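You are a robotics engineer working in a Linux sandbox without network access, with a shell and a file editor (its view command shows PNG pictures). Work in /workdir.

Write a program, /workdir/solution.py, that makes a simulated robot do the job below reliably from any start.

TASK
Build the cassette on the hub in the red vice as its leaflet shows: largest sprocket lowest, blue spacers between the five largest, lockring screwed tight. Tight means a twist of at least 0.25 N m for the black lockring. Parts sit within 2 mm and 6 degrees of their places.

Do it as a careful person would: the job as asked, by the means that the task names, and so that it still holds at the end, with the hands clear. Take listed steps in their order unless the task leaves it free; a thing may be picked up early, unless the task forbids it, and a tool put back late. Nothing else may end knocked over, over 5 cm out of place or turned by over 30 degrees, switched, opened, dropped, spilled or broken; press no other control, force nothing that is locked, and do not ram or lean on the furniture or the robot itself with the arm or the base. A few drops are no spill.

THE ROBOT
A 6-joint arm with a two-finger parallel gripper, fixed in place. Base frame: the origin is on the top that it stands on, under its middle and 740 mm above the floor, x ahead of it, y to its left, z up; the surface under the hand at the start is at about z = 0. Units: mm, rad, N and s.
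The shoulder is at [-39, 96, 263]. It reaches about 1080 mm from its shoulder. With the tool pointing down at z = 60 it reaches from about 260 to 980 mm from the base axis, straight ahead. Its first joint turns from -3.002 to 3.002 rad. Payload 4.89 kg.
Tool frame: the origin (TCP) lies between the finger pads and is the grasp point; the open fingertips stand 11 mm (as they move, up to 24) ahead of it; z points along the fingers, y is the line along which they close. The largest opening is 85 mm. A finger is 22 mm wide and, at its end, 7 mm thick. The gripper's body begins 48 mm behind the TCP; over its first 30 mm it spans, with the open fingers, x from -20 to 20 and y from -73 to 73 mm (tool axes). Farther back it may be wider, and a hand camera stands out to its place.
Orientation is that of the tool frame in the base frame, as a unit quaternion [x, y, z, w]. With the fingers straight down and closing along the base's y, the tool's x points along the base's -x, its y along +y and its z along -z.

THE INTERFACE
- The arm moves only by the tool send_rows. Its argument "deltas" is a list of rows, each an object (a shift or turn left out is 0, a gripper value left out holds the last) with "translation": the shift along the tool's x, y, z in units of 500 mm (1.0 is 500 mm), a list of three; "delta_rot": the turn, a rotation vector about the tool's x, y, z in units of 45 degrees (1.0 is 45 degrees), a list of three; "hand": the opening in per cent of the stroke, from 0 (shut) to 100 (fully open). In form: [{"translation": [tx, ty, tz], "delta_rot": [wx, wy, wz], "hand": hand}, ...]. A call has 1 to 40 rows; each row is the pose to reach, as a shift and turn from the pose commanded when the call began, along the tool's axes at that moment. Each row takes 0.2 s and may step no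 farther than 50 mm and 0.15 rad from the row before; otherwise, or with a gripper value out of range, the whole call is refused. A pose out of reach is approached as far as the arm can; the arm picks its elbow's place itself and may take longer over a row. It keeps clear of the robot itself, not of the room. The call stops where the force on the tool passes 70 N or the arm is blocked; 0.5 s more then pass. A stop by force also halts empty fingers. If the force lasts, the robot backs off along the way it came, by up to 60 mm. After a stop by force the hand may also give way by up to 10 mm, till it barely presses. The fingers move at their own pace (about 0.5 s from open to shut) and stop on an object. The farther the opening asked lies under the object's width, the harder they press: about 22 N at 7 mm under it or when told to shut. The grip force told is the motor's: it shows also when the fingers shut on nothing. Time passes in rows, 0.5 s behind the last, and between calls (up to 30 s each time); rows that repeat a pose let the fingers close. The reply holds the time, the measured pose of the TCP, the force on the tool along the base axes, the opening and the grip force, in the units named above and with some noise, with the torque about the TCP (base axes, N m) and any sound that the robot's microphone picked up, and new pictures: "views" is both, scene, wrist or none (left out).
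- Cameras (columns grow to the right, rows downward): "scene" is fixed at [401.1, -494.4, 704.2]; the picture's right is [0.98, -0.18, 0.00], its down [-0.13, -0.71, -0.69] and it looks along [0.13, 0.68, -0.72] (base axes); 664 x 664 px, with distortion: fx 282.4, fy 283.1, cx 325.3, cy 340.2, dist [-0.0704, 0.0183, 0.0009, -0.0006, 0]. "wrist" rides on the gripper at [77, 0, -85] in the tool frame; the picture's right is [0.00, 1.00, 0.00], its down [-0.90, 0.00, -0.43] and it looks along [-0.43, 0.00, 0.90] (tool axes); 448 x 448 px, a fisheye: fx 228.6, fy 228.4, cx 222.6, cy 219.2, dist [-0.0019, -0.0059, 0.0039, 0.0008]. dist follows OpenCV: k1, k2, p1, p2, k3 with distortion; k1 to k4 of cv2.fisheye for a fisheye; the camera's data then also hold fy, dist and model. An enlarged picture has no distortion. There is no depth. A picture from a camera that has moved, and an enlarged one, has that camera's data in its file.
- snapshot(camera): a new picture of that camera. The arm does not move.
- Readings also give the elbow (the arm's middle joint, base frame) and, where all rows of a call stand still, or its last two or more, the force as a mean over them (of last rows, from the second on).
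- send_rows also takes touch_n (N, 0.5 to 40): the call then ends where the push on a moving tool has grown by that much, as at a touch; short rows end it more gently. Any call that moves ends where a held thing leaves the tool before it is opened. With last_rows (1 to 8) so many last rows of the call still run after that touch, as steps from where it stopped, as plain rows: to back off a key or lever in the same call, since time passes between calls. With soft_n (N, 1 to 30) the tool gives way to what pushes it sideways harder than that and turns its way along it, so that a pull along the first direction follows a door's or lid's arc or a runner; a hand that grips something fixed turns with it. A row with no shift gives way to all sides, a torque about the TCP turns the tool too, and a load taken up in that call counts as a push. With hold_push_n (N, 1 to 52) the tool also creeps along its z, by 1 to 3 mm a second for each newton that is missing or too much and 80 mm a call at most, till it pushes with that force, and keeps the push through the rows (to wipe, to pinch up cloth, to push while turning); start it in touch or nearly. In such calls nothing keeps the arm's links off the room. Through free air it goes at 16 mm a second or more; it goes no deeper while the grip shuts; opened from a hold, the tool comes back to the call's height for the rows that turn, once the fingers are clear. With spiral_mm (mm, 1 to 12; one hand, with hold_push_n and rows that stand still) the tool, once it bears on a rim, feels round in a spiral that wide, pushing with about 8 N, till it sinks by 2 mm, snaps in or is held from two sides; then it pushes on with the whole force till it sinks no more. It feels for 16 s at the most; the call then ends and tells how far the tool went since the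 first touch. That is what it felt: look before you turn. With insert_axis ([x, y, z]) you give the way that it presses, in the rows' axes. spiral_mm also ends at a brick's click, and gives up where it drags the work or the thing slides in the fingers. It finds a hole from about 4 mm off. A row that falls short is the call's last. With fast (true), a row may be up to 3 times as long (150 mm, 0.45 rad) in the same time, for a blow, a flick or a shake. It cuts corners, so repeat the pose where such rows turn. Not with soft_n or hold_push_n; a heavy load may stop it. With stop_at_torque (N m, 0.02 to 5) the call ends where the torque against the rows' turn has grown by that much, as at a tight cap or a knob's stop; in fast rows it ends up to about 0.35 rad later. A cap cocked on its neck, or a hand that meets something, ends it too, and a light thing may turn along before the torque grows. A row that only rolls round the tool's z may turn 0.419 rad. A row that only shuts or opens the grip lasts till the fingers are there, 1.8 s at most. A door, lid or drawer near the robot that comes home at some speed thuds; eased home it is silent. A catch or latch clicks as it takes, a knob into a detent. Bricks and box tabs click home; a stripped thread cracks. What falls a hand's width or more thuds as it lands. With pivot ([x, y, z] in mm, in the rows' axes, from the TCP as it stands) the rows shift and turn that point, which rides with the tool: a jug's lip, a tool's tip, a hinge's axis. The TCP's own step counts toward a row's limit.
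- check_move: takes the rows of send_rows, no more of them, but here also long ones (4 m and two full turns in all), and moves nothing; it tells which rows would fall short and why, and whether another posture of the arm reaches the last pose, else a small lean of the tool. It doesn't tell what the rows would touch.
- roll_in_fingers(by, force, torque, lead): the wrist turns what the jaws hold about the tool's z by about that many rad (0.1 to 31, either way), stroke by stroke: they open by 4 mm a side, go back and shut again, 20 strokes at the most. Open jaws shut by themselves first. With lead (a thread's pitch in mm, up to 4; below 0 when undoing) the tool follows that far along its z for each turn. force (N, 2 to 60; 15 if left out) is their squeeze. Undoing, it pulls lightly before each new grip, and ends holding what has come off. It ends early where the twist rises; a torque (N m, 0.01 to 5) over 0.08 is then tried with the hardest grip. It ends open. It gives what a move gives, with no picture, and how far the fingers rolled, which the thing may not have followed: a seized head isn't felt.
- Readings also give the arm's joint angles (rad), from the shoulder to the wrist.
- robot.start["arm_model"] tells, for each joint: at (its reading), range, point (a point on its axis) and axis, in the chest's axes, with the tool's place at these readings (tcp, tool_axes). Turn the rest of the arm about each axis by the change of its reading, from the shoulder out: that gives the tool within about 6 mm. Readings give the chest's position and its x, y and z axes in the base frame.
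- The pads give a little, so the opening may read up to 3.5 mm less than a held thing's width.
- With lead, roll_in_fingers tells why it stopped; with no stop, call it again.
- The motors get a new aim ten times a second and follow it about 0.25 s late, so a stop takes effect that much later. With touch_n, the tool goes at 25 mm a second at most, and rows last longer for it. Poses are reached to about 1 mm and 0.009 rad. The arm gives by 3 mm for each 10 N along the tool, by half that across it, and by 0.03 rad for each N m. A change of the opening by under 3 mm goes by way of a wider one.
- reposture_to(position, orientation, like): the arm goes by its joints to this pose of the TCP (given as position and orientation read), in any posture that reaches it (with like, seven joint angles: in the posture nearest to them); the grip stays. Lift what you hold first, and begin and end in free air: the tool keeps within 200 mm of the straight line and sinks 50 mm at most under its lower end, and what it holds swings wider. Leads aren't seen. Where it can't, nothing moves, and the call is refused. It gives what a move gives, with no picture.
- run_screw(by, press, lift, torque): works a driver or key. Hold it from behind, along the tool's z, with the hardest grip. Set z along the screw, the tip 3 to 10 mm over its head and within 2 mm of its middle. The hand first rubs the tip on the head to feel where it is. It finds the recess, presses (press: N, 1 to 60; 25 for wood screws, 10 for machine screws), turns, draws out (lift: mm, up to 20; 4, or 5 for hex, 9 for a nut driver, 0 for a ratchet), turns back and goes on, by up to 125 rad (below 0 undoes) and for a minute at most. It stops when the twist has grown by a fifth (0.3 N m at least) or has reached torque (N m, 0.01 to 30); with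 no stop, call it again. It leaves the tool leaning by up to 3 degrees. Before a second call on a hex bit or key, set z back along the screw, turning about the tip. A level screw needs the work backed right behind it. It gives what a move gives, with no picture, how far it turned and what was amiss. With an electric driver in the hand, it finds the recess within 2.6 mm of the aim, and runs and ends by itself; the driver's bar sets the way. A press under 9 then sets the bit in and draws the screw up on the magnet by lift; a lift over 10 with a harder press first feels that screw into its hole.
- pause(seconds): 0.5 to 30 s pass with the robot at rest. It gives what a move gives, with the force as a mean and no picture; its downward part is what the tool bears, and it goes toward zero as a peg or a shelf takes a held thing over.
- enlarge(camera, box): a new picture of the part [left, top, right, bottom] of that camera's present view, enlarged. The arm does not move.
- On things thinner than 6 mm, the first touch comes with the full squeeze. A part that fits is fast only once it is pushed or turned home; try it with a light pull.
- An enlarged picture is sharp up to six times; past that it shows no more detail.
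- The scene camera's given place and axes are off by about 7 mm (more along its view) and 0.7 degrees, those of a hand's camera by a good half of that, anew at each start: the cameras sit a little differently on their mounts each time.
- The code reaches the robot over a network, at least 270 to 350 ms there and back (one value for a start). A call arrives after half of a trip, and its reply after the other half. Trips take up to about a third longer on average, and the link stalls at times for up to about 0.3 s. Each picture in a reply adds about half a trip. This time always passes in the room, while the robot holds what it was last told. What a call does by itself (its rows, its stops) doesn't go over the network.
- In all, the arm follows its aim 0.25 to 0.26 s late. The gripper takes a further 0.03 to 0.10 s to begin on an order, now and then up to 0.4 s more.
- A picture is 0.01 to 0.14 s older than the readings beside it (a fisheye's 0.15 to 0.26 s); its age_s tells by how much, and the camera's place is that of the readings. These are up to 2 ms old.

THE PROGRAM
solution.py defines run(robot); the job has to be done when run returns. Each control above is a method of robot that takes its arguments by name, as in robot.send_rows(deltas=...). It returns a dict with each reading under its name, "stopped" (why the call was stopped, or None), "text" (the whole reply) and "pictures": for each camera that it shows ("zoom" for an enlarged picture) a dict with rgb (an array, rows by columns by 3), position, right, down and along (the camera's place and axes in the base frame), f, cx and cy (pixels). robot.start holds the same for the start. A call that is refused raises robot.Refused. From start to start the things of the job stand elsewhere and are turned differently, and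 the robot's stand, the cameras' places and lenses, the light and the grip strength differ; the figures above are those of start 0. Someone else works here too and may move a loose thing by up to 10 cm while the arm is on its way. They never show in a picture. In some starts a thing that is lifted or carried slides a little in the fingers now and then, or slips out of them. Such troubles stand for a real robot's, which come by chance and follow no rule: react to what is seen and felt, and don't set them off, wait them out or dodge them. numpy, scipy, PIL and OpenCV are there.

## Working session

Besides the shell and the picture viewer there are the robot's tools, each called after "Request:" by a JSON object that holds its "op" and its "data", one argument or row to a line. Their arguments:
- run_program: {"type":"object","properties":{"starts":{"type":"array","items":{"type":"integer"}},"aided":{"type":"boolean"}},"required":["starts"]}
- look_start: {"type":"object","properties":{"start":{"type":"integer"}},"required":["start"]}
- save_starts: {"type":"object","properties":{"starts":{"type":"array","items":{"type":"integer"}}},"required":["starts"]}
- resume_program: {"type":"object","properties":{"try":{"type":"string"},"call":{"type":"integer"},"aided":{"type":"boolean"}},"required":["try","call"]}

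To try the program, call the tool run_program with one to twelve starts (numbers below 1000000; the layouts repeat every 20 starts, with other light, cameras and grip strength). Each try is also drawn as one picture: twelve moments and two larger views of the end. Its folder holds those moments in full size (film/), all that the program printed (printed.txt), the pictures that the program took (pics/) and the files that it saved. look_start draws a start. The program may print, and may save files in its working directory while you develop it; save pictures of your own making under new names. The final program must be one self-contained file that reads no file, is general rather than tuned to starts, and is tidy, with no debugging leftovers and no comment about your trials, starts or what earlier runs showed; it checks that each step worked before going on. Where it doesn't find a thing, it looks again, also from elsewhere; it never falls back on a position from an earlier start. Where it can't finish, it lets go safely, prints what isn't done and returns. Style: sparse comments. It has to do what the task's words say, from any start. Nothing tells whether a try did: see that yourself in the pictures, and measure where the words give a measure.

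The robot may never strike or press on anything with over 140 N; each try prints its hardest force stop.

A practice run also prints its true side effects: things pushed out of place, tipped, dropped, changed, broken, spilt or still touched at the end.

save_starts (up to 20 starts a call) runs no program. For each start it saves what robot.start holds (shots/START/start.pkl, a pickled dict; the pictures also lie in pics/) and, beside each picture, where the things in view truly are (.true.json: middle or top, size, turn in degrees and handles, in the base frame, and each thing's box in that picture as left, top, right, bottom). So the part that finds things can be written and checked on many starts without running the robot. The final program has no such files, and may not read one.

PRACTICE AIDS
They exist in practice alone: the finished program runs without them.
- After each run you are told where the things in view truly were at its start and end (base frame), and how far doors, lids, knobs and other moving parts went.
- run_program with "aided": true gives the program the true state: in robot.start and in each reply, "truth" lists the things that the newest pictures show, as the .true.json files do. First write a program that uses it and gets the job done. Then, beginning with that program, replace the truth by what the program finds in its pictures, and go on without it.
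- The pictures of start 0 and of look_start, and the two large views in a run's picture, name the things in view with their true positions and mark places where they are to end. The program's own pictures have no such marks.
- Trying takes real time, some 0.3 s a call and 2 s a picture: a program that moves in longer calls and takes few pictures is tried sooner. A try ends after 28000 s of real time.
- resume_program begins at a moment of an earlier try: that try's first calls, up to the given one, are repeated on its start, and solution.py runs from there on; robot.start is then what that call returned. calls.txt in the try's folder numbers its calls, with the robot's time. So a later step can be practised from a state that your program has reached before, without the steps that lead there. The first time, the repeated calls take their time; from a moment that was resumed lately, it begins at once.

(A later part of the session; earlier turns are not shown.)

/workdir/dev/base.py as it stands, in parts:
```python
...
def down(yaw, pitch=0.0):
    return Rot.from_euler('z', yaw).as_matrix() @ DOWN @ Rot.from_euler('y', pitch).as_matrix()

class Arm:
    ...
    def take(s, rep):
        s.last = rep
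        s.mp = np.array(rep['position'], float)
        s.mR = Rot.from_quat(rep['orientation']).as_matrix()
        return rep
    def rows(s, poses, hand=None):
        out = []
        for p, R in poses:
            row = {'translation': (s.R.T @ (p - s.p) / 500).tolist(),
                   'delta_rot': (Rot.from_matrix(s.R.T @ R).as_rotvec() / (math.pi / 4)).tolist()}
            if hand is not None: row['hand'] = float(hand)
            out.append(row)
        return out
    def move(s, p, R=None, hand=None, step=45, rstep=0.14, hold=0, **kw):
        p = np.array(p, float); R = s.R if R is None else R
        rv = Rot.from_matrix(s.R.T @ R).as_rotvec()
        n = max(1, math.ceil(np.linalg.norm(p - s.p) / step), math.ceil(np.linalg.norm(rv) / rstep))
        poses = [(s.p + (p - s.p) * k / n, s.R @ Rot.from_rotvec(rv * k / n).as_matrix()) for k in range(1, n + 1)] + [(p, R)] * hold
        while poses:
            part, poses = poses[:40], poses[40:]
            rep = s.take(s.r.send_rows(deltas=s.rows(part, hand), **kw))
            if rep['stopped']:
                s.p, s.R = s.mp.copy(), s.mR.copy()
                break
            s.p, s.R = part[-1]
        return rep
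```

```bash
cd /workdir; ls -R runs/002_start0; cat runs/002_start0/calls.txt; head -30 runs/002_start0/printed.txt; python3 -c "
import pickle,cv2,numpy as np
P=pickle.load(open('runs/002_start0/P.pkl','rb'))
for k,v in P.items(): print(k,v['rgb'].shape)
L=[cv2.resize(P[k]['rgb'],(600,600),interpolation=cv2.INTER_CUBIC) for k in ['s1','s2','leaf','l0','ov','ov2z']]
cv2.imwrite('tmp/a.png',np.vstack([np.hstack(L[:3]),np.hstack(L[3:])])[...,::-1])
"
```

```text
runs/002_start0:
P.pkl
calls.txt
film
film.png
pics
printed.txt
solution.py

runs/002_start0/film:
00_0s.png
01_0s.png
02_5s.png
03_5s.png
04_5s.png
05_5s.png
06_11s.png
07_11s.png
08_11s.png
09_11s.png
10_14s.png
11_14s.png

runs/002_start0/pics:
000_scene.json
000_scene.png
000_wrist.json
000_wrist.png
001_zoom.json
001_zoom.png
002_zoom.json
002_zoom.png
004_wrist.json
004_wrist.png
005_zoom.json
005_zoom.png
007_zoom.json
007_zoom.png
008_zoom.json
008_zoom.png
009_zoom.json
009_zoom.png
010_zoom.json
010_zoom.png
013_wrist.json
013_wrist.png
015_wrist.json
015_wrist.png
016_zoom.json
016_zoom.png
1 0.2 s enlarge
2 0.8 s enlarge
3 4.3 s send_rows
4 4.6 s snapshot
5 5.2 s enlarge
6 5.8 s enlarge
7 6.3 s enlarge
8 6.9 s enlarge
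9 7.5 s enlarge
10 11.0 s send_rows
11 11.3 s snapshot
12 13.2 s send_rows
13 13.6 s snapshot
14 14.1 s enlarge
s1 5.01 times; it has an f, cx and cy of its own {'position': array([ 401.1, -494.4,  704.2]), 'right': array([ 0.9832, -0.1823,  0.    ]), 'down': array([-0.1313, -0.7078, -0.6941]), 'along': array([ 0.1266,  0.6825, -0.7198]), 'f': 1413.6, 'cx': 384.5, 'cy': 690.0, 'age_s': 0.062}
s2 9.41 times; it has an f, cx and cy of its own {'position': array([ 401.1, -494.4,  704.2]), 'right': array([ 0.9832, -0.1823,  0.    ]), 'down': array([-0.1313, -0.7078, -0.6941]), 'along': array([ 0.1266,  0.6825, -0.7198]), 'f': 2657.4, 'cx': 2.4, 'cy': 712.9, 'age_s': 0.053}
time: 4.3
position: [550.1, 330.6, 330.0]
orientation: [0.677, -0.673, -0.209, -0.21]
contact_force: [1.3, -0.3, 0.0]
torque: [-0.02, 0.0, 0.05]
finger_gap: 85.3
grip_force: 0.0
joint angles: [0.119, 0.127, 0.0, 1.874, 2.08, 0.974, -1.433]
elbow: [115.3, 14.4, 687.2]
joints allow a turn about the tool's z of: [4.363, -1.571]
chest position: [-0.0, 0.0, 262.8]
chest axes: [[1.0, -0.0001, 0.0], [0.0001, 1.0, 0.0], [0.0, 0.0, 1.0]]
leaf taken
l0 0.80 times; it has an f, cx and cy of its own {'position': array([549.5, 219.6, 355.8]), 'right': array([-1.0e+00, -6.0e-04, -4.3e-03]), 'down': array([-0.0039,  0.5011,  0.8654]), 'along': array([ 0.0016,  0.8654, -0.5011]), 'f': 183.4, 'cx': 220.6, 'cy': 256.1, 'age_s': 0.218}
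l1 1.75 times; it has an f, cx and cy of its own {'position': array([549.5, 219.6, 355.8]), 'right': array([-1.0e+00, -5.0e-04, -4.2e-03]), 'down': array([-0.0038,  0.501 ,  0.8654]), 'along': array([ 0.0016,  0.8655, -0.501 ]), 'f': 400.9, 'cx': 444.8, 'cy': 436.7, 'age_s': 0.21}
l2 1.73 times; it has an f, cx and cy of its own {'position': array([549.5, 219.6, 355.8]), 'right': array([-1.0e+00, -5.0e-04, -4.1e-03]), 'down': array([-0.0038,  0.501 ,  0.8655]), 'along': array([ 0.0016,  0.8655, -0.501 ]), 'f': 394.9, 'cx': -2.7, 'cy': 435.8, 'age_s': 0.238}
l3 1.84 times; it has an f, cx and cy of its own {'position': array([549.5, 219.6, 355.8]), 'right': array([-1.0e+00, -5.0e-04, -4.1e-03]), 'down': array([-0.0037,  0.501 ,  0.8655]), 'along': array([ 0.0016,  0.8655, -0.501 ]), 'f': 421.2, 'cx': 444.9, 'cy': 47.1, 'age_s': 0.233}
l4 1.82 times; it has an f, cx and cy of its own {'position': array([549.5, 219.6, 355.8]), 'right': array([-1.0e+00, -5.0e-04, -4.1e-03]), 'down': array([-0.0037,  0.501 ,  0.8655]), 'along': array([ 0.0016,  0.8655, -0.501 ]), 'f': 415.2, 'cx': -2.8, 'cy': 47.8, 'age_s': 0.224}
time: 11.0
position: [601.1, 249.5, 300.4]
orientation: [-0.002, 1.0, 0.0, 0.002]
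contact_force: [-0.6, 0.0, 0.0]
torque: [-0.04, -0.03, -0.02]
finger_gap: 85.3
grip_force: 0.0
joint angles: [0.206, 0.262, 0.0, 1.651, 1.916, 1.571, 0.201]
elbow: [168.6, 28.7, 671.1]
joints allow a turn about the tool's z of: [2.793, -3.142]
s1 (664, 664, 3)
s2 (664, 664, 3)
leaf (448, 448, 3)
l0 (448, 448, 3)
l1 (448, 448, 3)
l2 (448, 448, 3)
l3 (448, 448, 3)
l4 (448, 448, 3)
ov (448, 448, 3)
ov2 (448, 448, 3)
ov2z (448, 448, 3)
```

View /workdir/tmp/a.png

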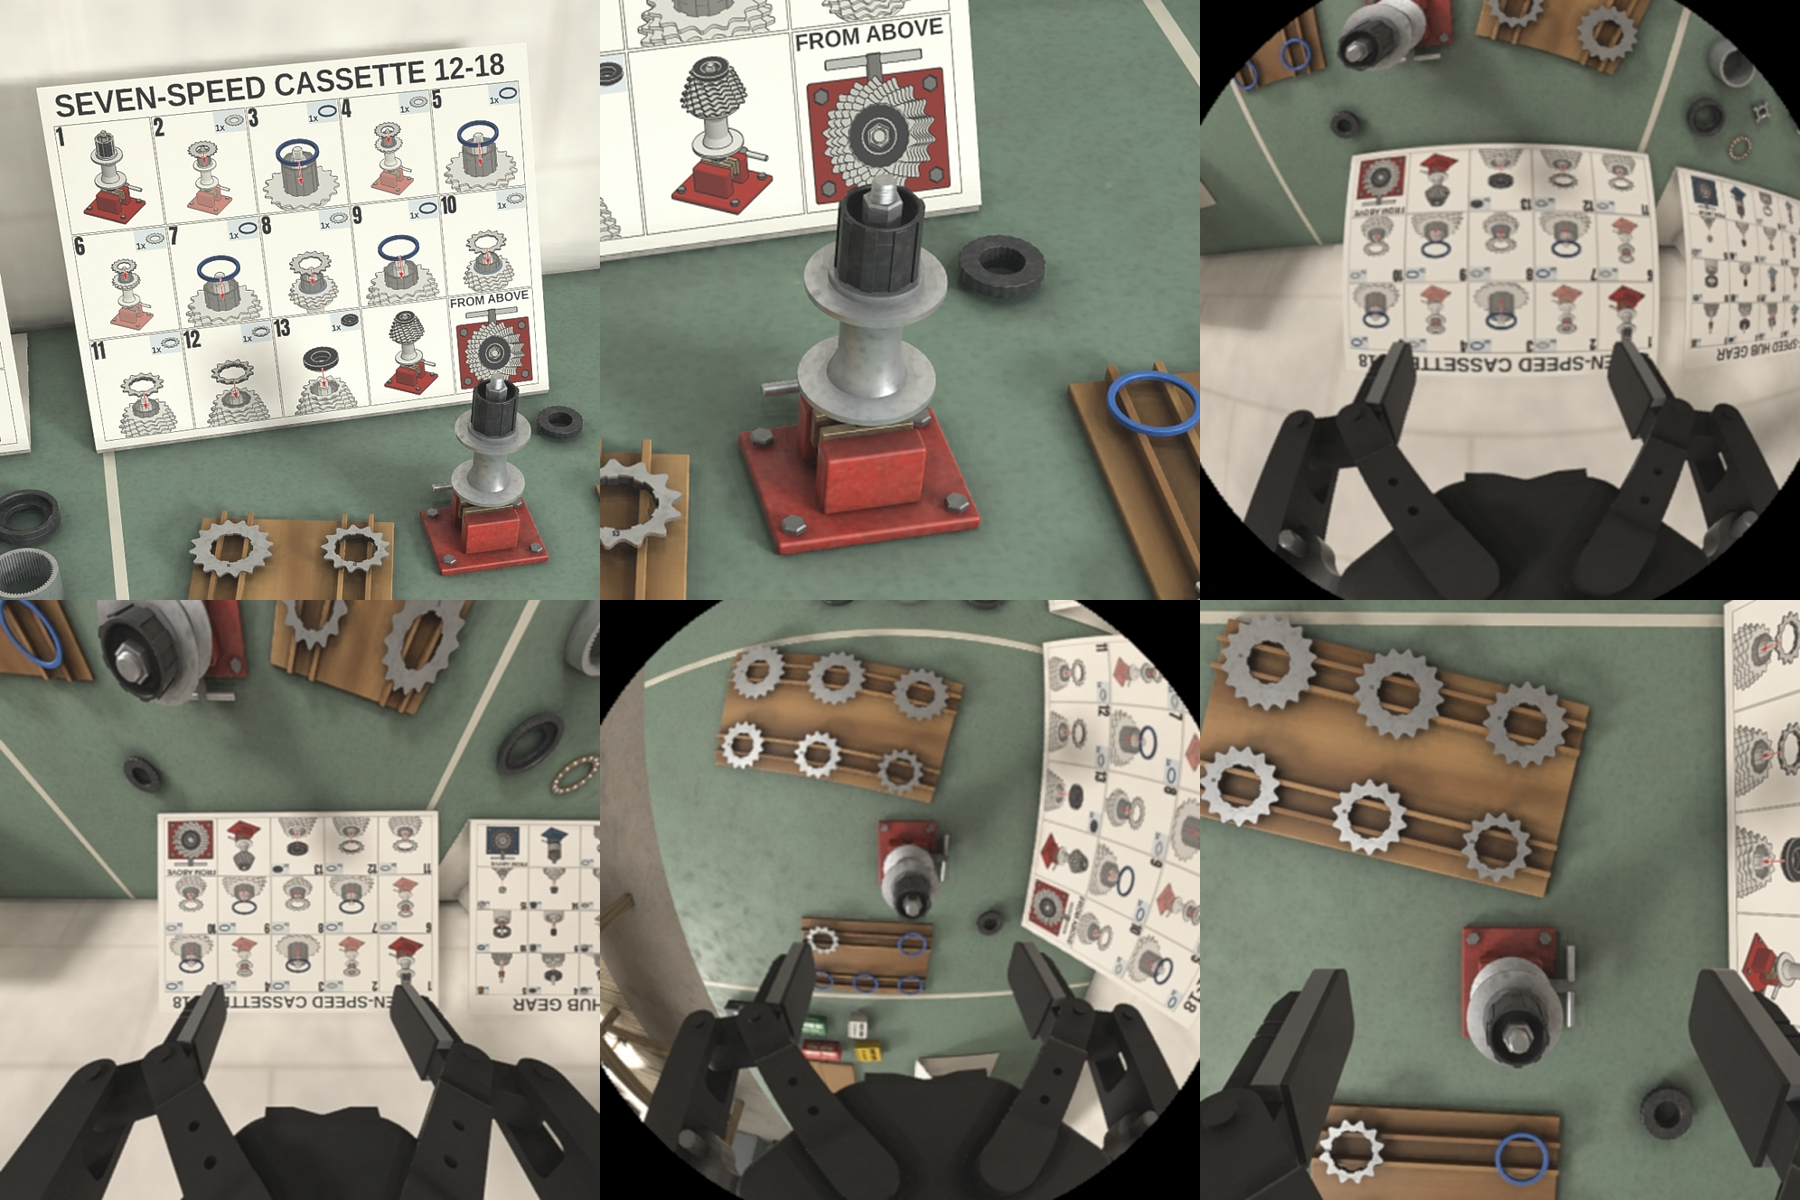

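```bash
cd /workdir; cat >> dev/base.py <<'EOF'

CAM_OFF = np.array([77.0, 0.0, -85.0])
CAM_PITCH = math.atan2(0.43, 0.9026)

def project(pic, pts):
    d = np.asarray(pts, float) - pic['position']
    x, y, z = d @ pic['right'], d @ pic['down'], d @ pic['along']
    k = pic.get('dist')
    if pic.get('model') == 'fisheye':
        r = np.hypot(x, y) + 1e-12
        t = np.arctan2(r, z)
        s = t * (1 + k[0] * t**2 + k[1] * t**4 + k[2] * t**6 + k[3] * t**8) / r
        u, v = x * s, y * s
    else:
        u, v = x / z, y / z
        if k is not None:
            r2 = u * u + v * v
            s = 1 + k[0] * r2 + k[1] * r2**2 + k[4] * r2**3
            u, v = (u * s + 2 * k[2] * u * v + k[3] * (r2 + 2 * u * u), v * s + k[2] * (r2 + 2 * v * v) + 2 * k[3] * u * v)
    return np.stack([pic['cx'] + pic['f'] * u, pic['cy'] + pic.get('fy', pic['f']) * v], -1)
EOF
cat > dev/e2.py <<'EOF'
def run(robot):
    a = Arm(robot)
    P = {}
    def zoom(n, box, cam='wrist'):
        r = robot.enlarge(camera=cam, box=box); P[n] = r['pictures']['zoom']; print(n, r['text'])
    def camto(c, yaw=0, pitch=CAM_PITCH):
        R = down(yaw, pitch)
        r = a.move(np.array(c) - R @ CAM_OFF, R); print(r['position'], r['stopped'])
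    def z(n, h=37): zoom(n, [222-h, 219-h, 222+h, 219+h])
    a.move([550, 330, 330], down(0))
    camto([650, 262, 320]); z('hub'); z('hubw', 70)
    camto([650-60, 262, 300], 0, CAM_PITCH-0.35); z('hubs')
    camto([650-150, 262, 260], 0, CAM_PITCH-0.85); z('hubs2')
    camto([650, 262, 340])
    camto([755, 385, 340]); camto([755, 385, 160]); z('lock')
    camto([755-100, 385, 160], 0, CAM_PITCH-0.58); z('locks')
    camto([755, 385, 340])
    camto([789, 268, 340]); camto([789+85, 268, 170]); z('spacer')
    camto([781, 133, 170]); z('s12', 45)
    camto([781-100, 133, 150], 0, CAM_PITCH-0.64); z('s12s', 45)
    camto([541, 133, 200]);camto([541, 247, 200]); z('s13', 45)
    camto([517, 147, 200]); z('s14', 45)
    camto([396, 68, 200]); z('s18', 50)
    camto([420, 170, 200]); z('s17', 50)
    pickle.dump(P, open('P.pkl', 'wb'))
EOF
cat dev/base.py dev/e2.py > solution.py
cat > dev/mont.py <<'EOF'
import pickle,cv2,numpy as np,sys,glob
def montage(L,cols,size,out,names=None):
    L=[cv2.resize(x,(size,size),interpolation=cv2.INTER_CUBIC) for x in L]
    if names:
        for x,n in zip(L,names): cv2.putText(x,str(n),(4,16),0,0.5,(255,255,0),1)
    while len(L)%cols: L.append(L[0]*0)
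    cv2.imwrite(out,np.vstack([np.hstack(L[k:k+cols]) for k in range(0,len(L),cols)])[...,::-1])
if __name__=='__main__':
    P=pickle.load(open(sys.argv[1],'rb'))
    keys=sys.argv[4:] or list(P)
    montage([P[k]['rgb'] for k in keys],int(sys.argv[2]),int(sys.argv[3]),'tmp/a.png',keys)
EOF
```

```text
(no output)
```

Request:
{"op": "run_program", "data": {
  "starts": [0]
}}

```text
start 0: the program ran to its end; ended at 41 s after 31 calls; force stops 0; side effects: none; picture: runs/003_start0/film.png
truly, at the start (base frame, mm): eighteen-tooth sprocket middle [396.0, 68.0, 15.0], turned -13.0 degrees; sprocket spacer middle [789.0, 268.0, 15.0], turned -3.0 degrees; seventeen-tooth sprocket middle [420.0, 170.0, 15.0], turned -13.0 degrees; sprocket spacer middle [866.0, 119.0, 15.0], turned -3.0 degrees; sixteen-tooth sprocket middle [444.0, 270.0, 15.0], turned -13.0 degrees; sprocket spacer middle [870.0, 194.0, 15.0], turned -3.0 degrees; fifteen-tooth sprocket middle [493.0, 45.0, 15.0], turned -13.0 degrees; sprocket spacer middle [874.0, 268.0, 15.0], turned -3.0 degrees; fourteen-tooth sprocket middle [517.0, 147.0, 15.0], turned -13.0 degrees; thirteen-tooth sprocket middle [541.0, 247.0, 16.0], turned -13.0 degrees; twelve-tooth sprocket middle [781.0, 133.0, 16.0], turned -3.0 degrees; black lockring middle [755.0, 385.0, 7.0], turned 18.0 degrees; leaflet middle [75.0, 542.0, 133.0], turned 0.0 degrees; ball ring middle [280.0, 348.0, 8.0], turned 0.0 degrees; leaflet middle [551.0, 533.0, 133.0], turned 1.0 degrees; large ball cage middle [185.0, 383.0, 3.0], turned 0.0 degrees
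truly, at the end (base frame, mm): eighteen-tooth sprocket middle [396.0, 68.0, 15.0], turned -13.0 degrees; sprocket spacer middle [789.0, 268.0, 15.0], turned -3.0 degrees; seventeen-tooth sprocket middle [420.0, 170.0, 15.0], turned -13.0 degrees; sprocket spacer middle [866.0, 119.0, 15.0], turned -3.0 degrees; sixteen-tooth sprocket middle [444.0, 270.0, 15.0], turned -13.0 degrees; sprocket spacer middle [870.0, 194.0, 15.0], turned -3.0 degrees; fifteen-tooth sprocket middle [493.0, 45.0, 15.0], turned -13.0 degrees; sprocket spacer middle [874.0, 268.0, 15.0], turned -3.0 degrees; fourteen-tooth sprocket middle [517.0, 147.0, 15.0], turned -13.0 degrees; thirteen-tooth sprocket middle [541.0, 247.0, 16.0], turned -13.0 degrees; twelve-tooth sprocket middle [781.0, 133.0, 16.0], turned -3.0 degrees; black lockring middle [755.0, 385.0, 7.0], turned 18.0 degrees; planet cage middle [280.0, 168.0, 14.0], turned 0.0 degrees; sprocket rest middle [469.0, 159.0, 7.0], turned -13.0 degrees; gear ring middle [280.0, 258.0, 15.0], turned 0.0 degrees; cage cover middle [185.0, 153.0, 3.0], turned 0.0 degrees
[683.4, 263.4, 209.9] None
hub 5.93 times; it has an f, cx and cy of its own
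hubw 2.99 times; it has an f, cx and cy of its own
[659.1, 262.5, 208.0] None
hubs 5.93 times; it has an f, cx and cy of its own
[604.8, 263.0, 212.7] None
hubs2 5.93 times; it has an f, cx and cy of its own
[682.9, 263.3, 232.0] None
[766.2, 362.6, 229.1] None
[764.8, 362.0, 52.7] None
lock 5.93 times; it has an f, cx and cy of its own
[721.6, 363.1, 86.7] None
locks 5.93 times; it has an f, cx and cy of its own
[763.6, 361.7, 230.4] None
[797.7, 247.2, 227.7] None
[822.4, 244.4, 178.4] None
spacer 5.93 times; it has an f, cx and cy of its own
[726.6, 109.0, 176.1] None
s12 4.85 times; it has an f, cx and cy of its own
[690.3, 111.6, 197.7] None
s12s 4.85 times; it has an f, cx and cy of its own
[490.2, 108.5, 204.0] None
[490.2, 226.4, 203.7] None
s13 4.85 times; it has an f, cx and cy of its own
[467.9, 126.3, 204.9] None
s14 4.85 times; it has an f, cx and cy of its own
[345.8, 44.9, 201.9] None
s18 4.33 times; it has an f, cx and cy of its own
[367.2, 152.5, 202.8] None
s17 4.33 times; it has an f, cx and cy of its own
```

```bash
cd /workdir; cat runs/003_start0/calls.txt | head -20; python3 dev/mont.py runs/003_start0/P.pkl 4 448
```

```text
1 2.3 s send_rows
2 4.2 s send_rows
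3 4.5 s enlarge
4 5.1 s enlarge
5 6.8 s send_rows
6 7.1 s enlarge
7 9.0 s send_rows
8 9.3 s enlarge
9 11.7 s send_rows
10 13.6 s send_rows
11 15.3 s send_rows
12 15.6 s enlarge
13 17.6 s send_rows
14 18.0 s enlarge
15 20.1 s send_rows
16 22.4 s send_rows
17 24.4 s send_rows
18 24.9 s enlarge
19 27.1 s send_rows
20 27.4 s enlarge
```

View /workdir/tmp/a.png

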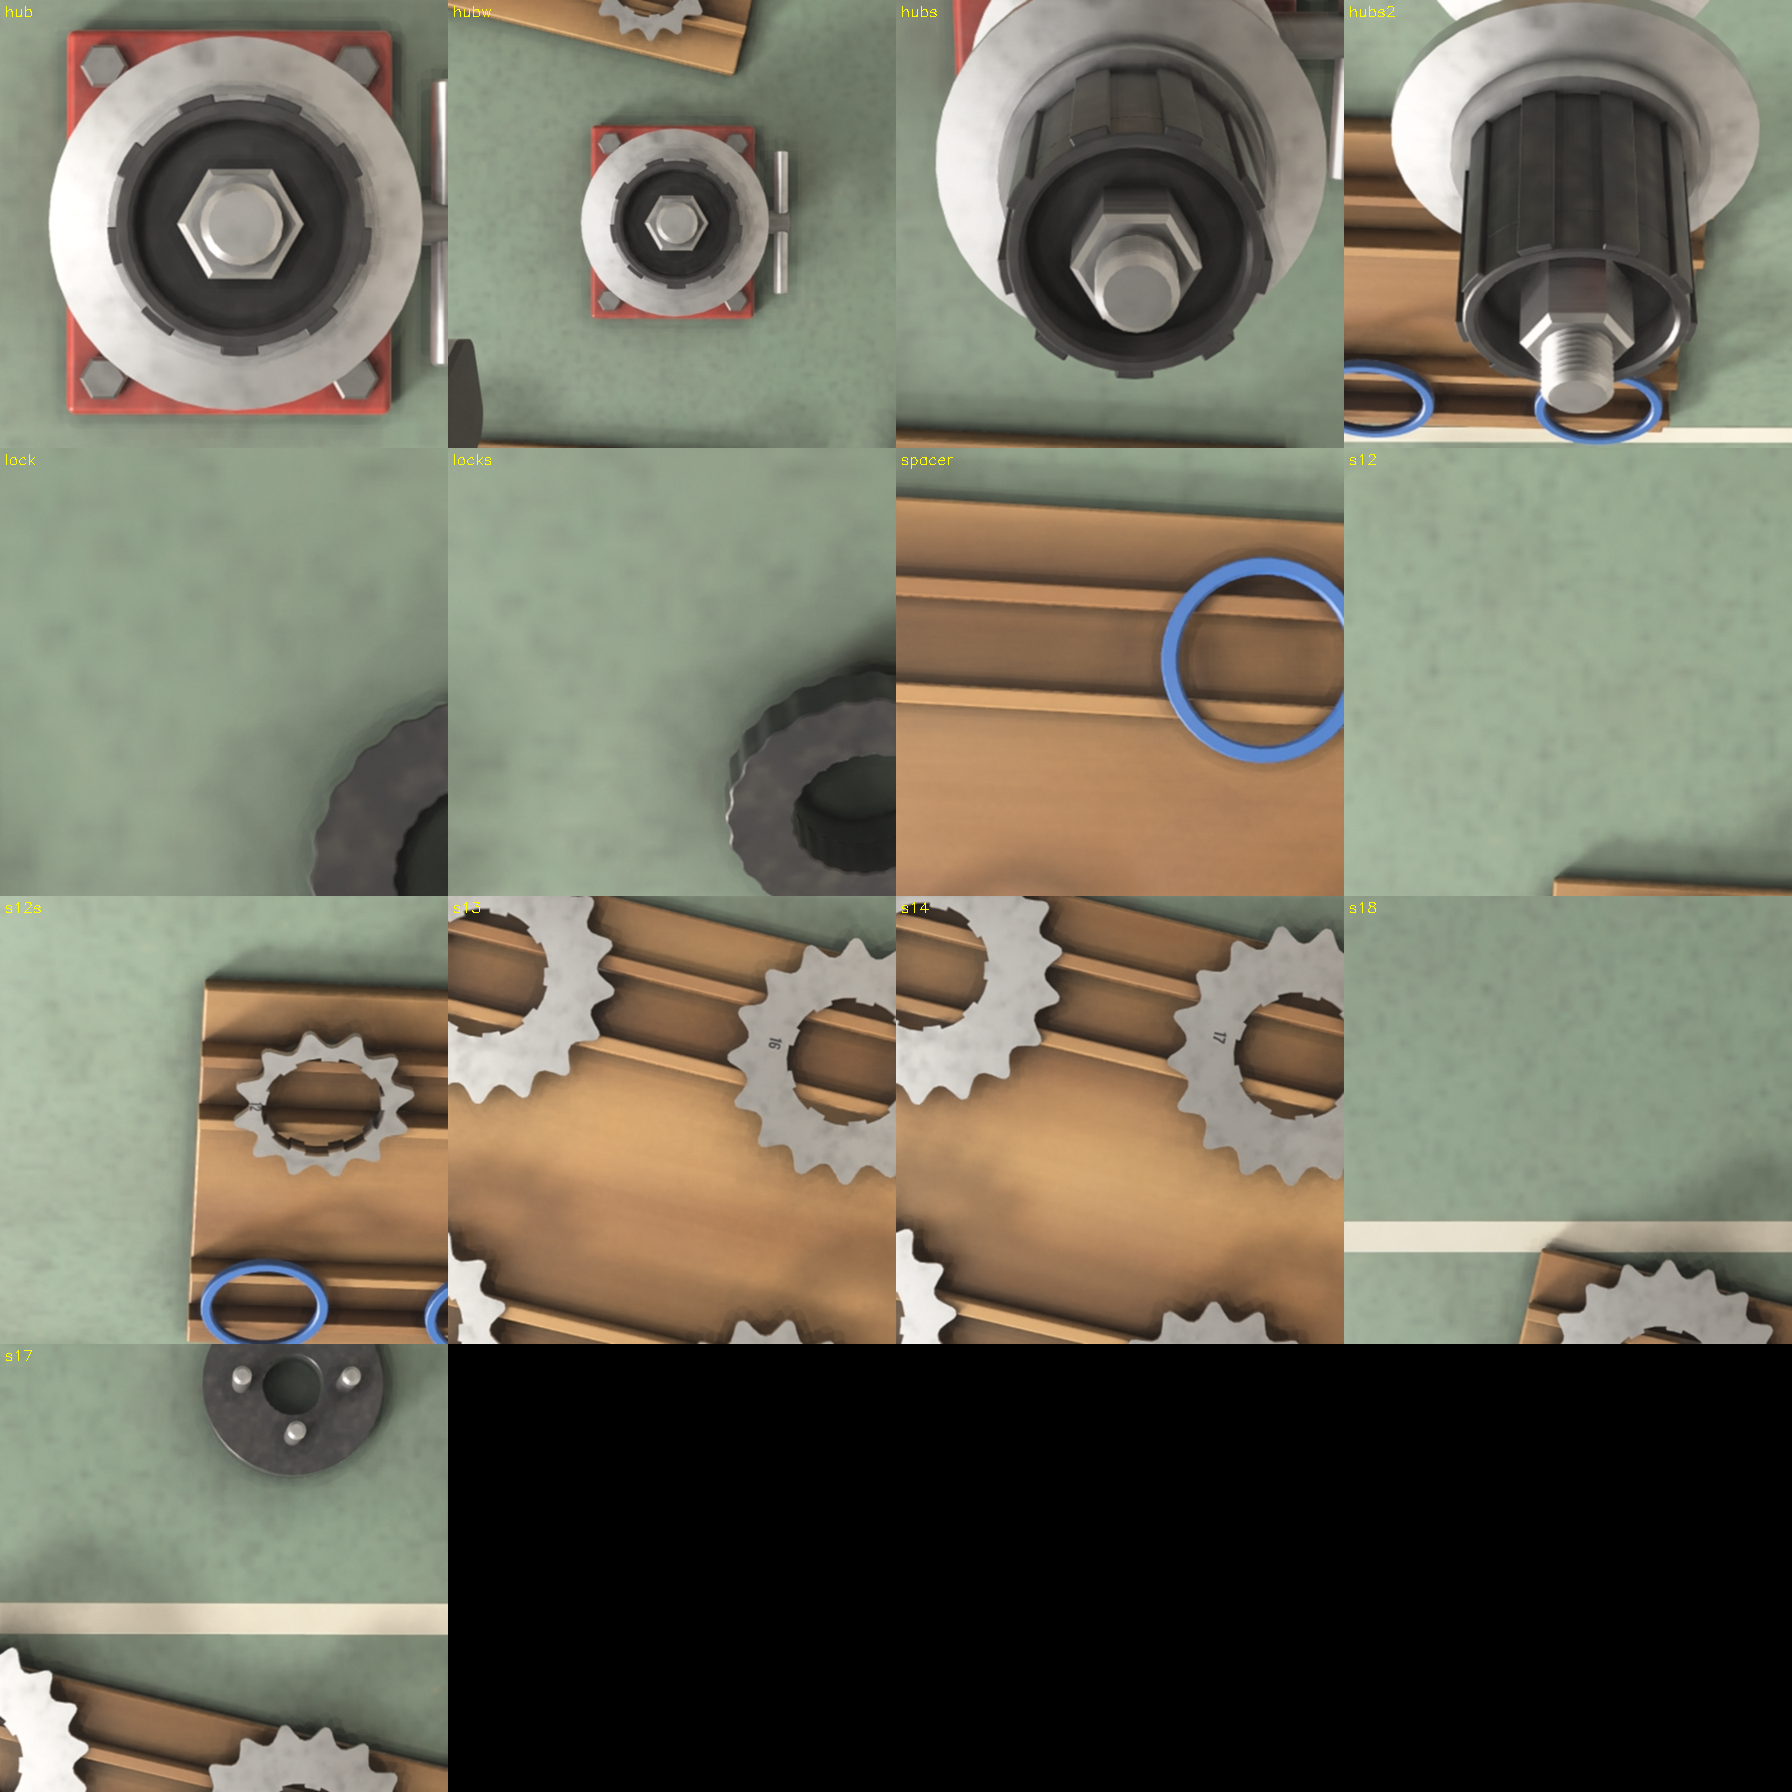

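```bash
cd /workdir; cat > dev/e3.py <<'EOF'
def run(robot):
    a = Arm(robot)
    def camto(c, yaw=0, pitch=CAM_PITCH, **kw):
        R = down(yaw, pitch)
        r = a.move(np.array(c) - R @ CAM_OFF, R, **kw); print('want', a.p.round(1), '\n', r['text'][:700], list(r))
    a.move([550, 330, 330], down(0))
    camto([650, 262, 340])
    R = down(0, CAM_PITCH)
    print(robot.check_move(deltas=a.rows([(np.array([755,385,340]) - R @ CAM_OFF, R)]))['text'])
    camto([755, 385, 340])
EOF
cat dev/base.py dev/e3.py > solution.py
```

```text
(no output)
```

Request:
{"op": "run_program", "data": {
  "starts": [0]
}}

```text
start 0: the program ran to its end; ended at 6 s after 4 calls; force stops 0; side effects: none; picture: runs/004_start0/film.png
truly, at the start (base frame, mm): eighteen-tooth sprocket middle [396.0, 68.0, 15.0], turned -13.0 degrees; sprocket spacer middle [789.0, 268.0, 15.0], turned -3.0 degrees; seventeen-tooth sprocket middle [420.0, 170.0, 15.0], turned -13.0 degrees; sprocket spacer middle [866.0, 119.0, 15.0], turned -3.0 degrees; sixteen-tooth sprocket middle [444.0, 270.0, 15.0], turned -13.0 degrees; sprocket spacer middle [870.0, 194.0, 15.0], turned -3.0 degrees; fifteen-tooth sprocket middle [493.0, 45.0, 15.0], turned -13.0 degrees; sprocket spacer middle [874.0, 268.0, 15.0], turned -3.0 degrees; fourteen-tooth sprocket middle [517.0, 147.0, 15.0], turned -13.0 degrees; thirteen-tooth sprocket middle [541.0, 247.0, 16.0], turned -13.0 degrees; twelve-tooth sprocket middle [781.0, 133.0, 16.0], turned -3.0 degrees; black lockring middle [755.0, 385.0, 7.0], turned 18.0 degrees; leaflet middle [75.0, 542.0, 133.0], turned 0.0 degrees; ball ring middle [280.0, 348.0, 8.0], turned 0.0 degrees; leaflet middle [551.0, 533.0, 133.0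], turned 1.0 degrees; large ball cage middle [185.0, 383.0, 3.0], turned 0.0 degrees
truly, at the end (base frame, mm): eighteen-tooth sprocket middle [396.0, 68.0, 15.0], turned -13.0 degrees; sprocket spacer middle [789.0, 268.0, 15.0], turned -3.0 degrees; seventeen-tooth sprocket middle [420.0, 170.0, 15.0], turned -13.0 degrees; sprocket spacer middle [866.0, 119.0, 15.0], turned -3.0 degrees; sixteen-tooth sprocket middle [444.0, 270.0, 15.0], turned -13.0 degrees; sprocket spacer middle [870.0, 194.0, 15.0], turned -3.0 degrees; fifteen-tooth sprocket middle [493.0, 45.0, 15.0], turned -13.0 degrees; sprocket spacer middle [874.0, 268.0, 15.0], turned -3.0 degrees; fourteen-tooth sprocket middle [517.0, 147.0, 15.0], turned -13.0 degrees; thirteen-tooth sprocket middle [541.0, 247.0, 16.0], turned -13.0 degrees; twelve-tooth sprocket middle [781.0, 133.0, 16.0], turned -3.0 degrees; black lockring middle [755.0, 385.0, 7.0], turned 18.0 degrees; spacer rest middle [827.0, 196.0, 7.0], turned -3.0 degrees; leaflet middle [551.0, 533.0, 133.0], turned 1.0 degrees; valve core box middle [985.0, 173.0, 12.0], turned -5.0 degrees; rim tape box middle [1070.0, 188.0, 12.0], turned 4.0 degrees
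want [683.  262.  230.1] 
 time: 4.0
position: [680.7, 262.3, 229.3]
orientation: [0.0, 0.975, 0.002, -0.221]
contact_force: [1.1, 0.5, -0.5]
torque: [0.05, 0.06, 0.01]
finger_gap: 85.3
grip_force: 0.1
joint angles: [0.171, 0.738, 0.0, 1.058, 1.358, 1.494, 0.154]
elbow: [343.5, 57.3, 576.8]
joints allow a turn about the tool's z of: [2.793, -3.142]
chest position: [-0.0, 0.0, 262.8]
chest axes: [[1.0, -0.0001, 0.0], [0.0001, 1.0, 0.0], [0.0, 0.0, 1.0]] ['stopped', 'text', 'time', 'position', 'orientation', 'contact_force', 'torque', 'finger_gap', 'grip_force', 'joint angles', 'elbow', "joints allow a turn about the tool's z of", 'chest position', 'chest axes', 'pictures']
would fall short: row 1 (row 1: joint 3 at its end (1 is at the shoulder); short by 33.0 mm and 0.0 rad; no clear posture reaches the last pose from here; it does with the tool turned by [0.332, -0.367, -0.157] rad about the base axes)
want [788.  385.  230.1] 
 time: 6.2
position: [766.1, 361.7, 230.3]
orientation: [0.0, 0.976, 0.001, -0.217]
contact_force: [0.4, -0.1, -0.3]
torque: [0.01, 0.01, 0.02]
finger_gap: 85.3
grip_force: 0.0
joint angles: [0.269, 1.278, 0.0, 0.021, 0.874, 1.456, 0.243]
elbow: [450.6, 116.6, 386.1]
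out of reach, approached as far as the arm can: row 4 (row 4: joint 3 at its end (1 is at the shoulder); short by 35.0 mm and 0.0 rad)
joints allow a turn about the tool's z of: [2.793, -3.316]
chest position: [-0.0, 0.0, 262.8]
chest axes: [[1.0, 0.0001, 0.0], [-0.0001, 1.0, 0.0], [0.0, 0.0, 1.0]] ['stopped', 'text', 'time', 'position', 'orientation', 'contact_force', 'torque', 'finger_gap', 'grip_force', 'joint angles', 'elbow', 'out of reach, approached as far as the arm can', "joints allow a turn about the tool's z of", 'chest position', 'chest axes', 'pictures']
```

```bash
cd /workdir; python3 - <<'EOF'
s=open('dev/base.py').read()
s=s.replace("if rep['stopped']:","if rep['stopped'] or 'out of reach' in rep['text']:\n                print('SHORT', rep['stopped'], rep['position'])")
s+='''
def zoom_at(robot, cam, pt, rad):
    ring = np.array(pt) + rad * np.array([[math.cos(t), math.sin(t), 0] for t in np.linspace(0, 6.28, 16)])
    uv = project(cam, ring)
    c = (uv.max(0) + uv.min(0)) / 2
    h = max(30, (uv.max(0) - uv.min(0)).max() / 2)
    return robot.enlarge(camera='wrist', box=[int(round(x)) for x in (c[0]-h, c[1]-h, c[0]+h, c[1]+h)])['pictures']['zoom']

def cam_of(a, lens):
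    c = dict(lens)
    c['position'] = a.mp + a.mR @ CAM_OFF
    s, k = math.sin(CAM_PITCH), math.cos(CAM_PITCH)
    c['right'], c['down'], c['along'] = a.mR @ [0, 1, 0], a.mR @ [-k, 0, -s], a.mR @ [-s, 0, k]
    return c
'''
open('dev/base.py','w').write(s)
EOF
cat > dev/e4.py <<'EOF'
def run(robot):
    a = Arm(robot)
    lens = robot.start['pictures']['wrist']
    P = {}
    def camto(c, yaw=0, pitch=0, **kw):
        R = down(yaw, pitch)
        r = a.move(np.array(c) - R @ CAM_OFF, R, **kw); print('err', (a.mp - a.p).round(1), Rot.from_matrix(a.mR @ a.R.T).as_rotvec().round(4), r['time'])
    def z(n, pt, rad):
        P[n] = zoom_at(robot, cam_of(a, lens), pt, rad)
        P[n]['tcp'] = a.mp.copy()
    def settle():
        for k in range(3):
            r = a.take(robot.pause(seconds=0.5)); print('   settle', (a.mp - a.p).round(1), Rot.from_matrix(a.mR @ a.R.T).as_rotvec().round(4), r['contact_force'], r['torque'])
    H = np.array([650, 263, 135.])
    a.move([550, 330, 330], down(0))
    camto([650, 263, 290]); settle()
    camto([650, 263, 240], hold=3); settle(); z('hub', H, 21)
    camto([650, 263, 290])
    k = 0
    for yaw in [0, 1.5, -1.5]:
        for pitch in [0, -0.35, 0.3]:
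            R = down(yaw, pitch)
            a.move(H - R @ [0, 0, 60], R, hold=2); print('err', (a.mp - a.p).round(1), Rot.from_matrix(a.mR @ a.R.T).as_rotvec().round(4))
            z(f'c{k}', H, 24); k += 1
    camto([650, 263, 330])
    camto([755, 385, 330], -1.2); camto([755, 385, 140], -1.2, hold=2); z('lock', [755, 385, 13], 24)
    a.move([755, 385, 60], down(0), hold=2); z('lock2', [755, 385, 7], 26)
    a.move([755, 385, 230], down(0))
    camto([781, 133, 330]); camto([781, 133, 150], hold=2); z('s12', [781, 133, 19], 28)
    a.move([781, 133, 50], down(0), hold=2); z('s12b', [781, 133, 19], 32)
    a.move([870, 194, 50], down(0), hold=2); z('sp', [870, 194, 17], 26)
    a.move([781, 50, 100], down(0))
    for n, c, r in [('s15', [493, 45, 16], 34), ('s18', [396, 68, 16], 40), ('s17', [420, 170, 16], 38), ('s16', [444, 270, 16], 36), ('s13', [541, 247, 19], 30), ('s14', [517, 147, 16], 32)]:
        camto([c[0], c[1], 170], math.pi / 2 if n == 's13' else 0, hold=2); z(n, c, r)
        if n == 's18': z('s18i', c, 22)
    pickle.dump(P, open('P.pkl', 'wb'))
EOF
sed -i 's/math.pi \/ 2 if n == .s13. else 0/-math.pi \/ 2 if n == "s13" else 0/' dev/e4.py
cat dev/base.py dev/e4.py > solution.py
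```

```text
(no output)
```

Request:
{"op": "run_program", "data": {
  "starts": [0]
}}

```text
start 0: the program ran to its end; ended at 90 s after 57 calls; force stops 0; side effects: none; picture: runs/005_start0/film.png
truly, at the start (base frame, mm): eighteen-tooth sprocket middle [396.0, 68.0, 15.0], turned -13.0 degrees; sprocket spacer middle [789.0, 268.0, 15.0], turned -3.0 degrees; seventeen-tooth sprocket middle [420.0, 170.0, 15.0], turned -13.0 degrees; sprocket spacer middle [866.0, 119.0, 15.0], turned -3.0 degrees; sixteen-tooth sprocket middle [444.0, 270.0, 15.0], turned -13.0 degrees; sprocket spacer middle [870.0, 194.0, 15.0], turned -3.0 degrees; fifteen-tooth sprocket middle [493.0, 45.0, 15.0], turned -13.0 degrees; sprocket spacer middle [874.0, 268.0, 15.0], turned -3.0 degrees; fourteen-tooth sprocket middle [517.0, 147.0, 15.0], turned -13.0 degrees; thirteen-tooth sprocket middle [541.0, 247.0, 16.0], turned -13.0 degrees; twelve-tooth sprocket middle [781.0, 133.0, 16.0], turned -3.0 degrees; black lockring middle [755.0, 385.0, 7.0], turned 18.0 degrees; leaflet middle [75.0, 542.0, 133.0], turned 0.0 degrees; ball ring middle [280.0, 348.0, 8.0], turned 0.0 degrees; leaflet middle [551.0, 533.0, 133.0], turned 1.0 degrees; large ball cage middle [185.0, 383.0, 3.0], turned 0.0 degrees
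truly, at the end (base frame, mm): eighteen-tooth sprocket middle [396.0, 68.0, 15.0], turned -13.0 degrees; sprocket spacer middle [789.0, 268.0, 15.0], turned -3.0 degrees; seventeen-tooth sprocket middle [420.0, 170.0, 15.0], turned -13.0 degrees; sprocket spacer middle [866.0, 119.0, 15.0], turned -3.0 degrees; sixteen-tooth sprocket middle [444.0, 270.0, 15.0], turned -13.0 degrees; sprocket spacer middle [870.0, 194.0, 15.0], turned -3.0 degrees; fifteen-tooth sprocket middle [493.0, 45.0, 15.0], turned -13.0 degrees; sprocket spacer middle [874.0, 268.0, 15.0], turned -3.0 degrees; fourteen-tooth sprocket middle [517.0, 147.0, 15.0], turned -13.0 degrees; thirteen-tooth sprocket middle [541.0, 247.0, 16.0], turned -13.0 degrees; twelve-tooth sprocket middle [781.0, 133.0, 16.0], turned -3.0 degrees; black lockring middle [755.0, 385.0, 7.0], turned 18.0 degrees; sprocket rest middle [469.0, 159.0, 7.0], turned -13.0 degrees; spacer rest middle [827.0, 196.0, 7.0], turned -3.0 degrees; planet cage middle [280.0, 168.0, 14.0], turned 0.0 degrees; gear ring middle [280.0, 258.0, 15.0], turned 0.0 degrees
err [ 0.9  3.4 -0.6] [ 0.     0.    -0.002] 5.1
   settle [ 0.9  3.4 -0.6] [ 0.     0.    -0.002] [1.2, 0.4, -0.4] [-0.01, -0.02, 0.0]
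   settle [ 0.8  3.4 -0.6] [ 0.     0.    -0.002] [-0.1, -0.6, 0.3] [-0.01, 0.02, 0.0]
   settle [ 0.8  3.4 -0.6] [ 0.     0.    -0.002] [0.1, 0.3, -0.2] [0.01, 0.01, -0.02]
err [1.1 0.9 0.8] [ 0.     0.    -0.002] 11.8
   settle [1.1 0.9 0.8] [ 0.     0.    -0.002] [0.5, -0.4, -0.4] [-0.01, 0.0, 0.0]
   settle [1.1 0.9 0.8] [ 0.     0.    -0.002] [-0.2, -1.3, -0.4] [0.0, 0.03, -0.02]
   settle [1.1 0.9 0.8] [ 0.     0.    -0.002] [-0.5, 0.0, 0.1] [-0.03, 0.02, -0.02]
err [1.7 1.8 1. ] [ 0.     0.    -0.002] 17.7
err [1.8 2.2 3.5] [0. 0. 0.]
err [0.8 1.5 1.3] [-0.0039 -0.0017 -0.0007]
err [0.1 0.6 0.6] [ 0.     -0.0029  0.    ]
err [-0.3  0.3 -0.2] [-0.0015 -0.0014  0.0029]
err [-0.5 -0.7  1.8] [-0.0004 -0.0054  0.0038]
err [-1.1  0.1 -1.1] [ 0.0032 -0.0009 -0.0006]
err [0.3 0.8 0.3] [0.0014 0.0015 0.0027]
err [ 0.4  0.6 -0.6] [0.0029 0.0018 0.0036]
err [1.1 1.8 0.3] [-0.0004 -0.0012  0.0034]
err [0.7 0.6 0.9] [-0.    -0.002  0.002] 48.9
err [-0.8  2.4 -0.7] [-0.001   0.0056 -0.001 ] 51.7
err [ 0.7  3.1 -0.8] [0.0006 0.0044 0.0035] 54.0
err [2.5 3.  0.1] [ 0.004  0.002 -0.002] 62.1
err [-2.2  4.3  0.1] [ 0.002  0.    -0.002] 64.2
err [-0.8 -0.9  2.6] [ 0.     0.    -0.002] 73.3
err [-0.2  2.7  2.1] [ 0.     0.    -0.002] 75.7
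err [-2.5  2.6  1.3] [ 0.     0.    -0.002] 78.7
err [1.  3.4 2. ] [ 0.     0.    -0.002] 81.1
err [1.2 0.8 0.4] [0.0014 0.0014 0.0028] 85.3
err [-1.   1.3  0.7] [0.002 0.    0.002] 89.5
```

```bash
cd /workdir; python3 dev/mont.py runs/005_start0/P.pkl 4 448 hub c0 c1 lock lock2 s12 s12b sp s18 s18i s13 s14
```

```text
(no output)
```

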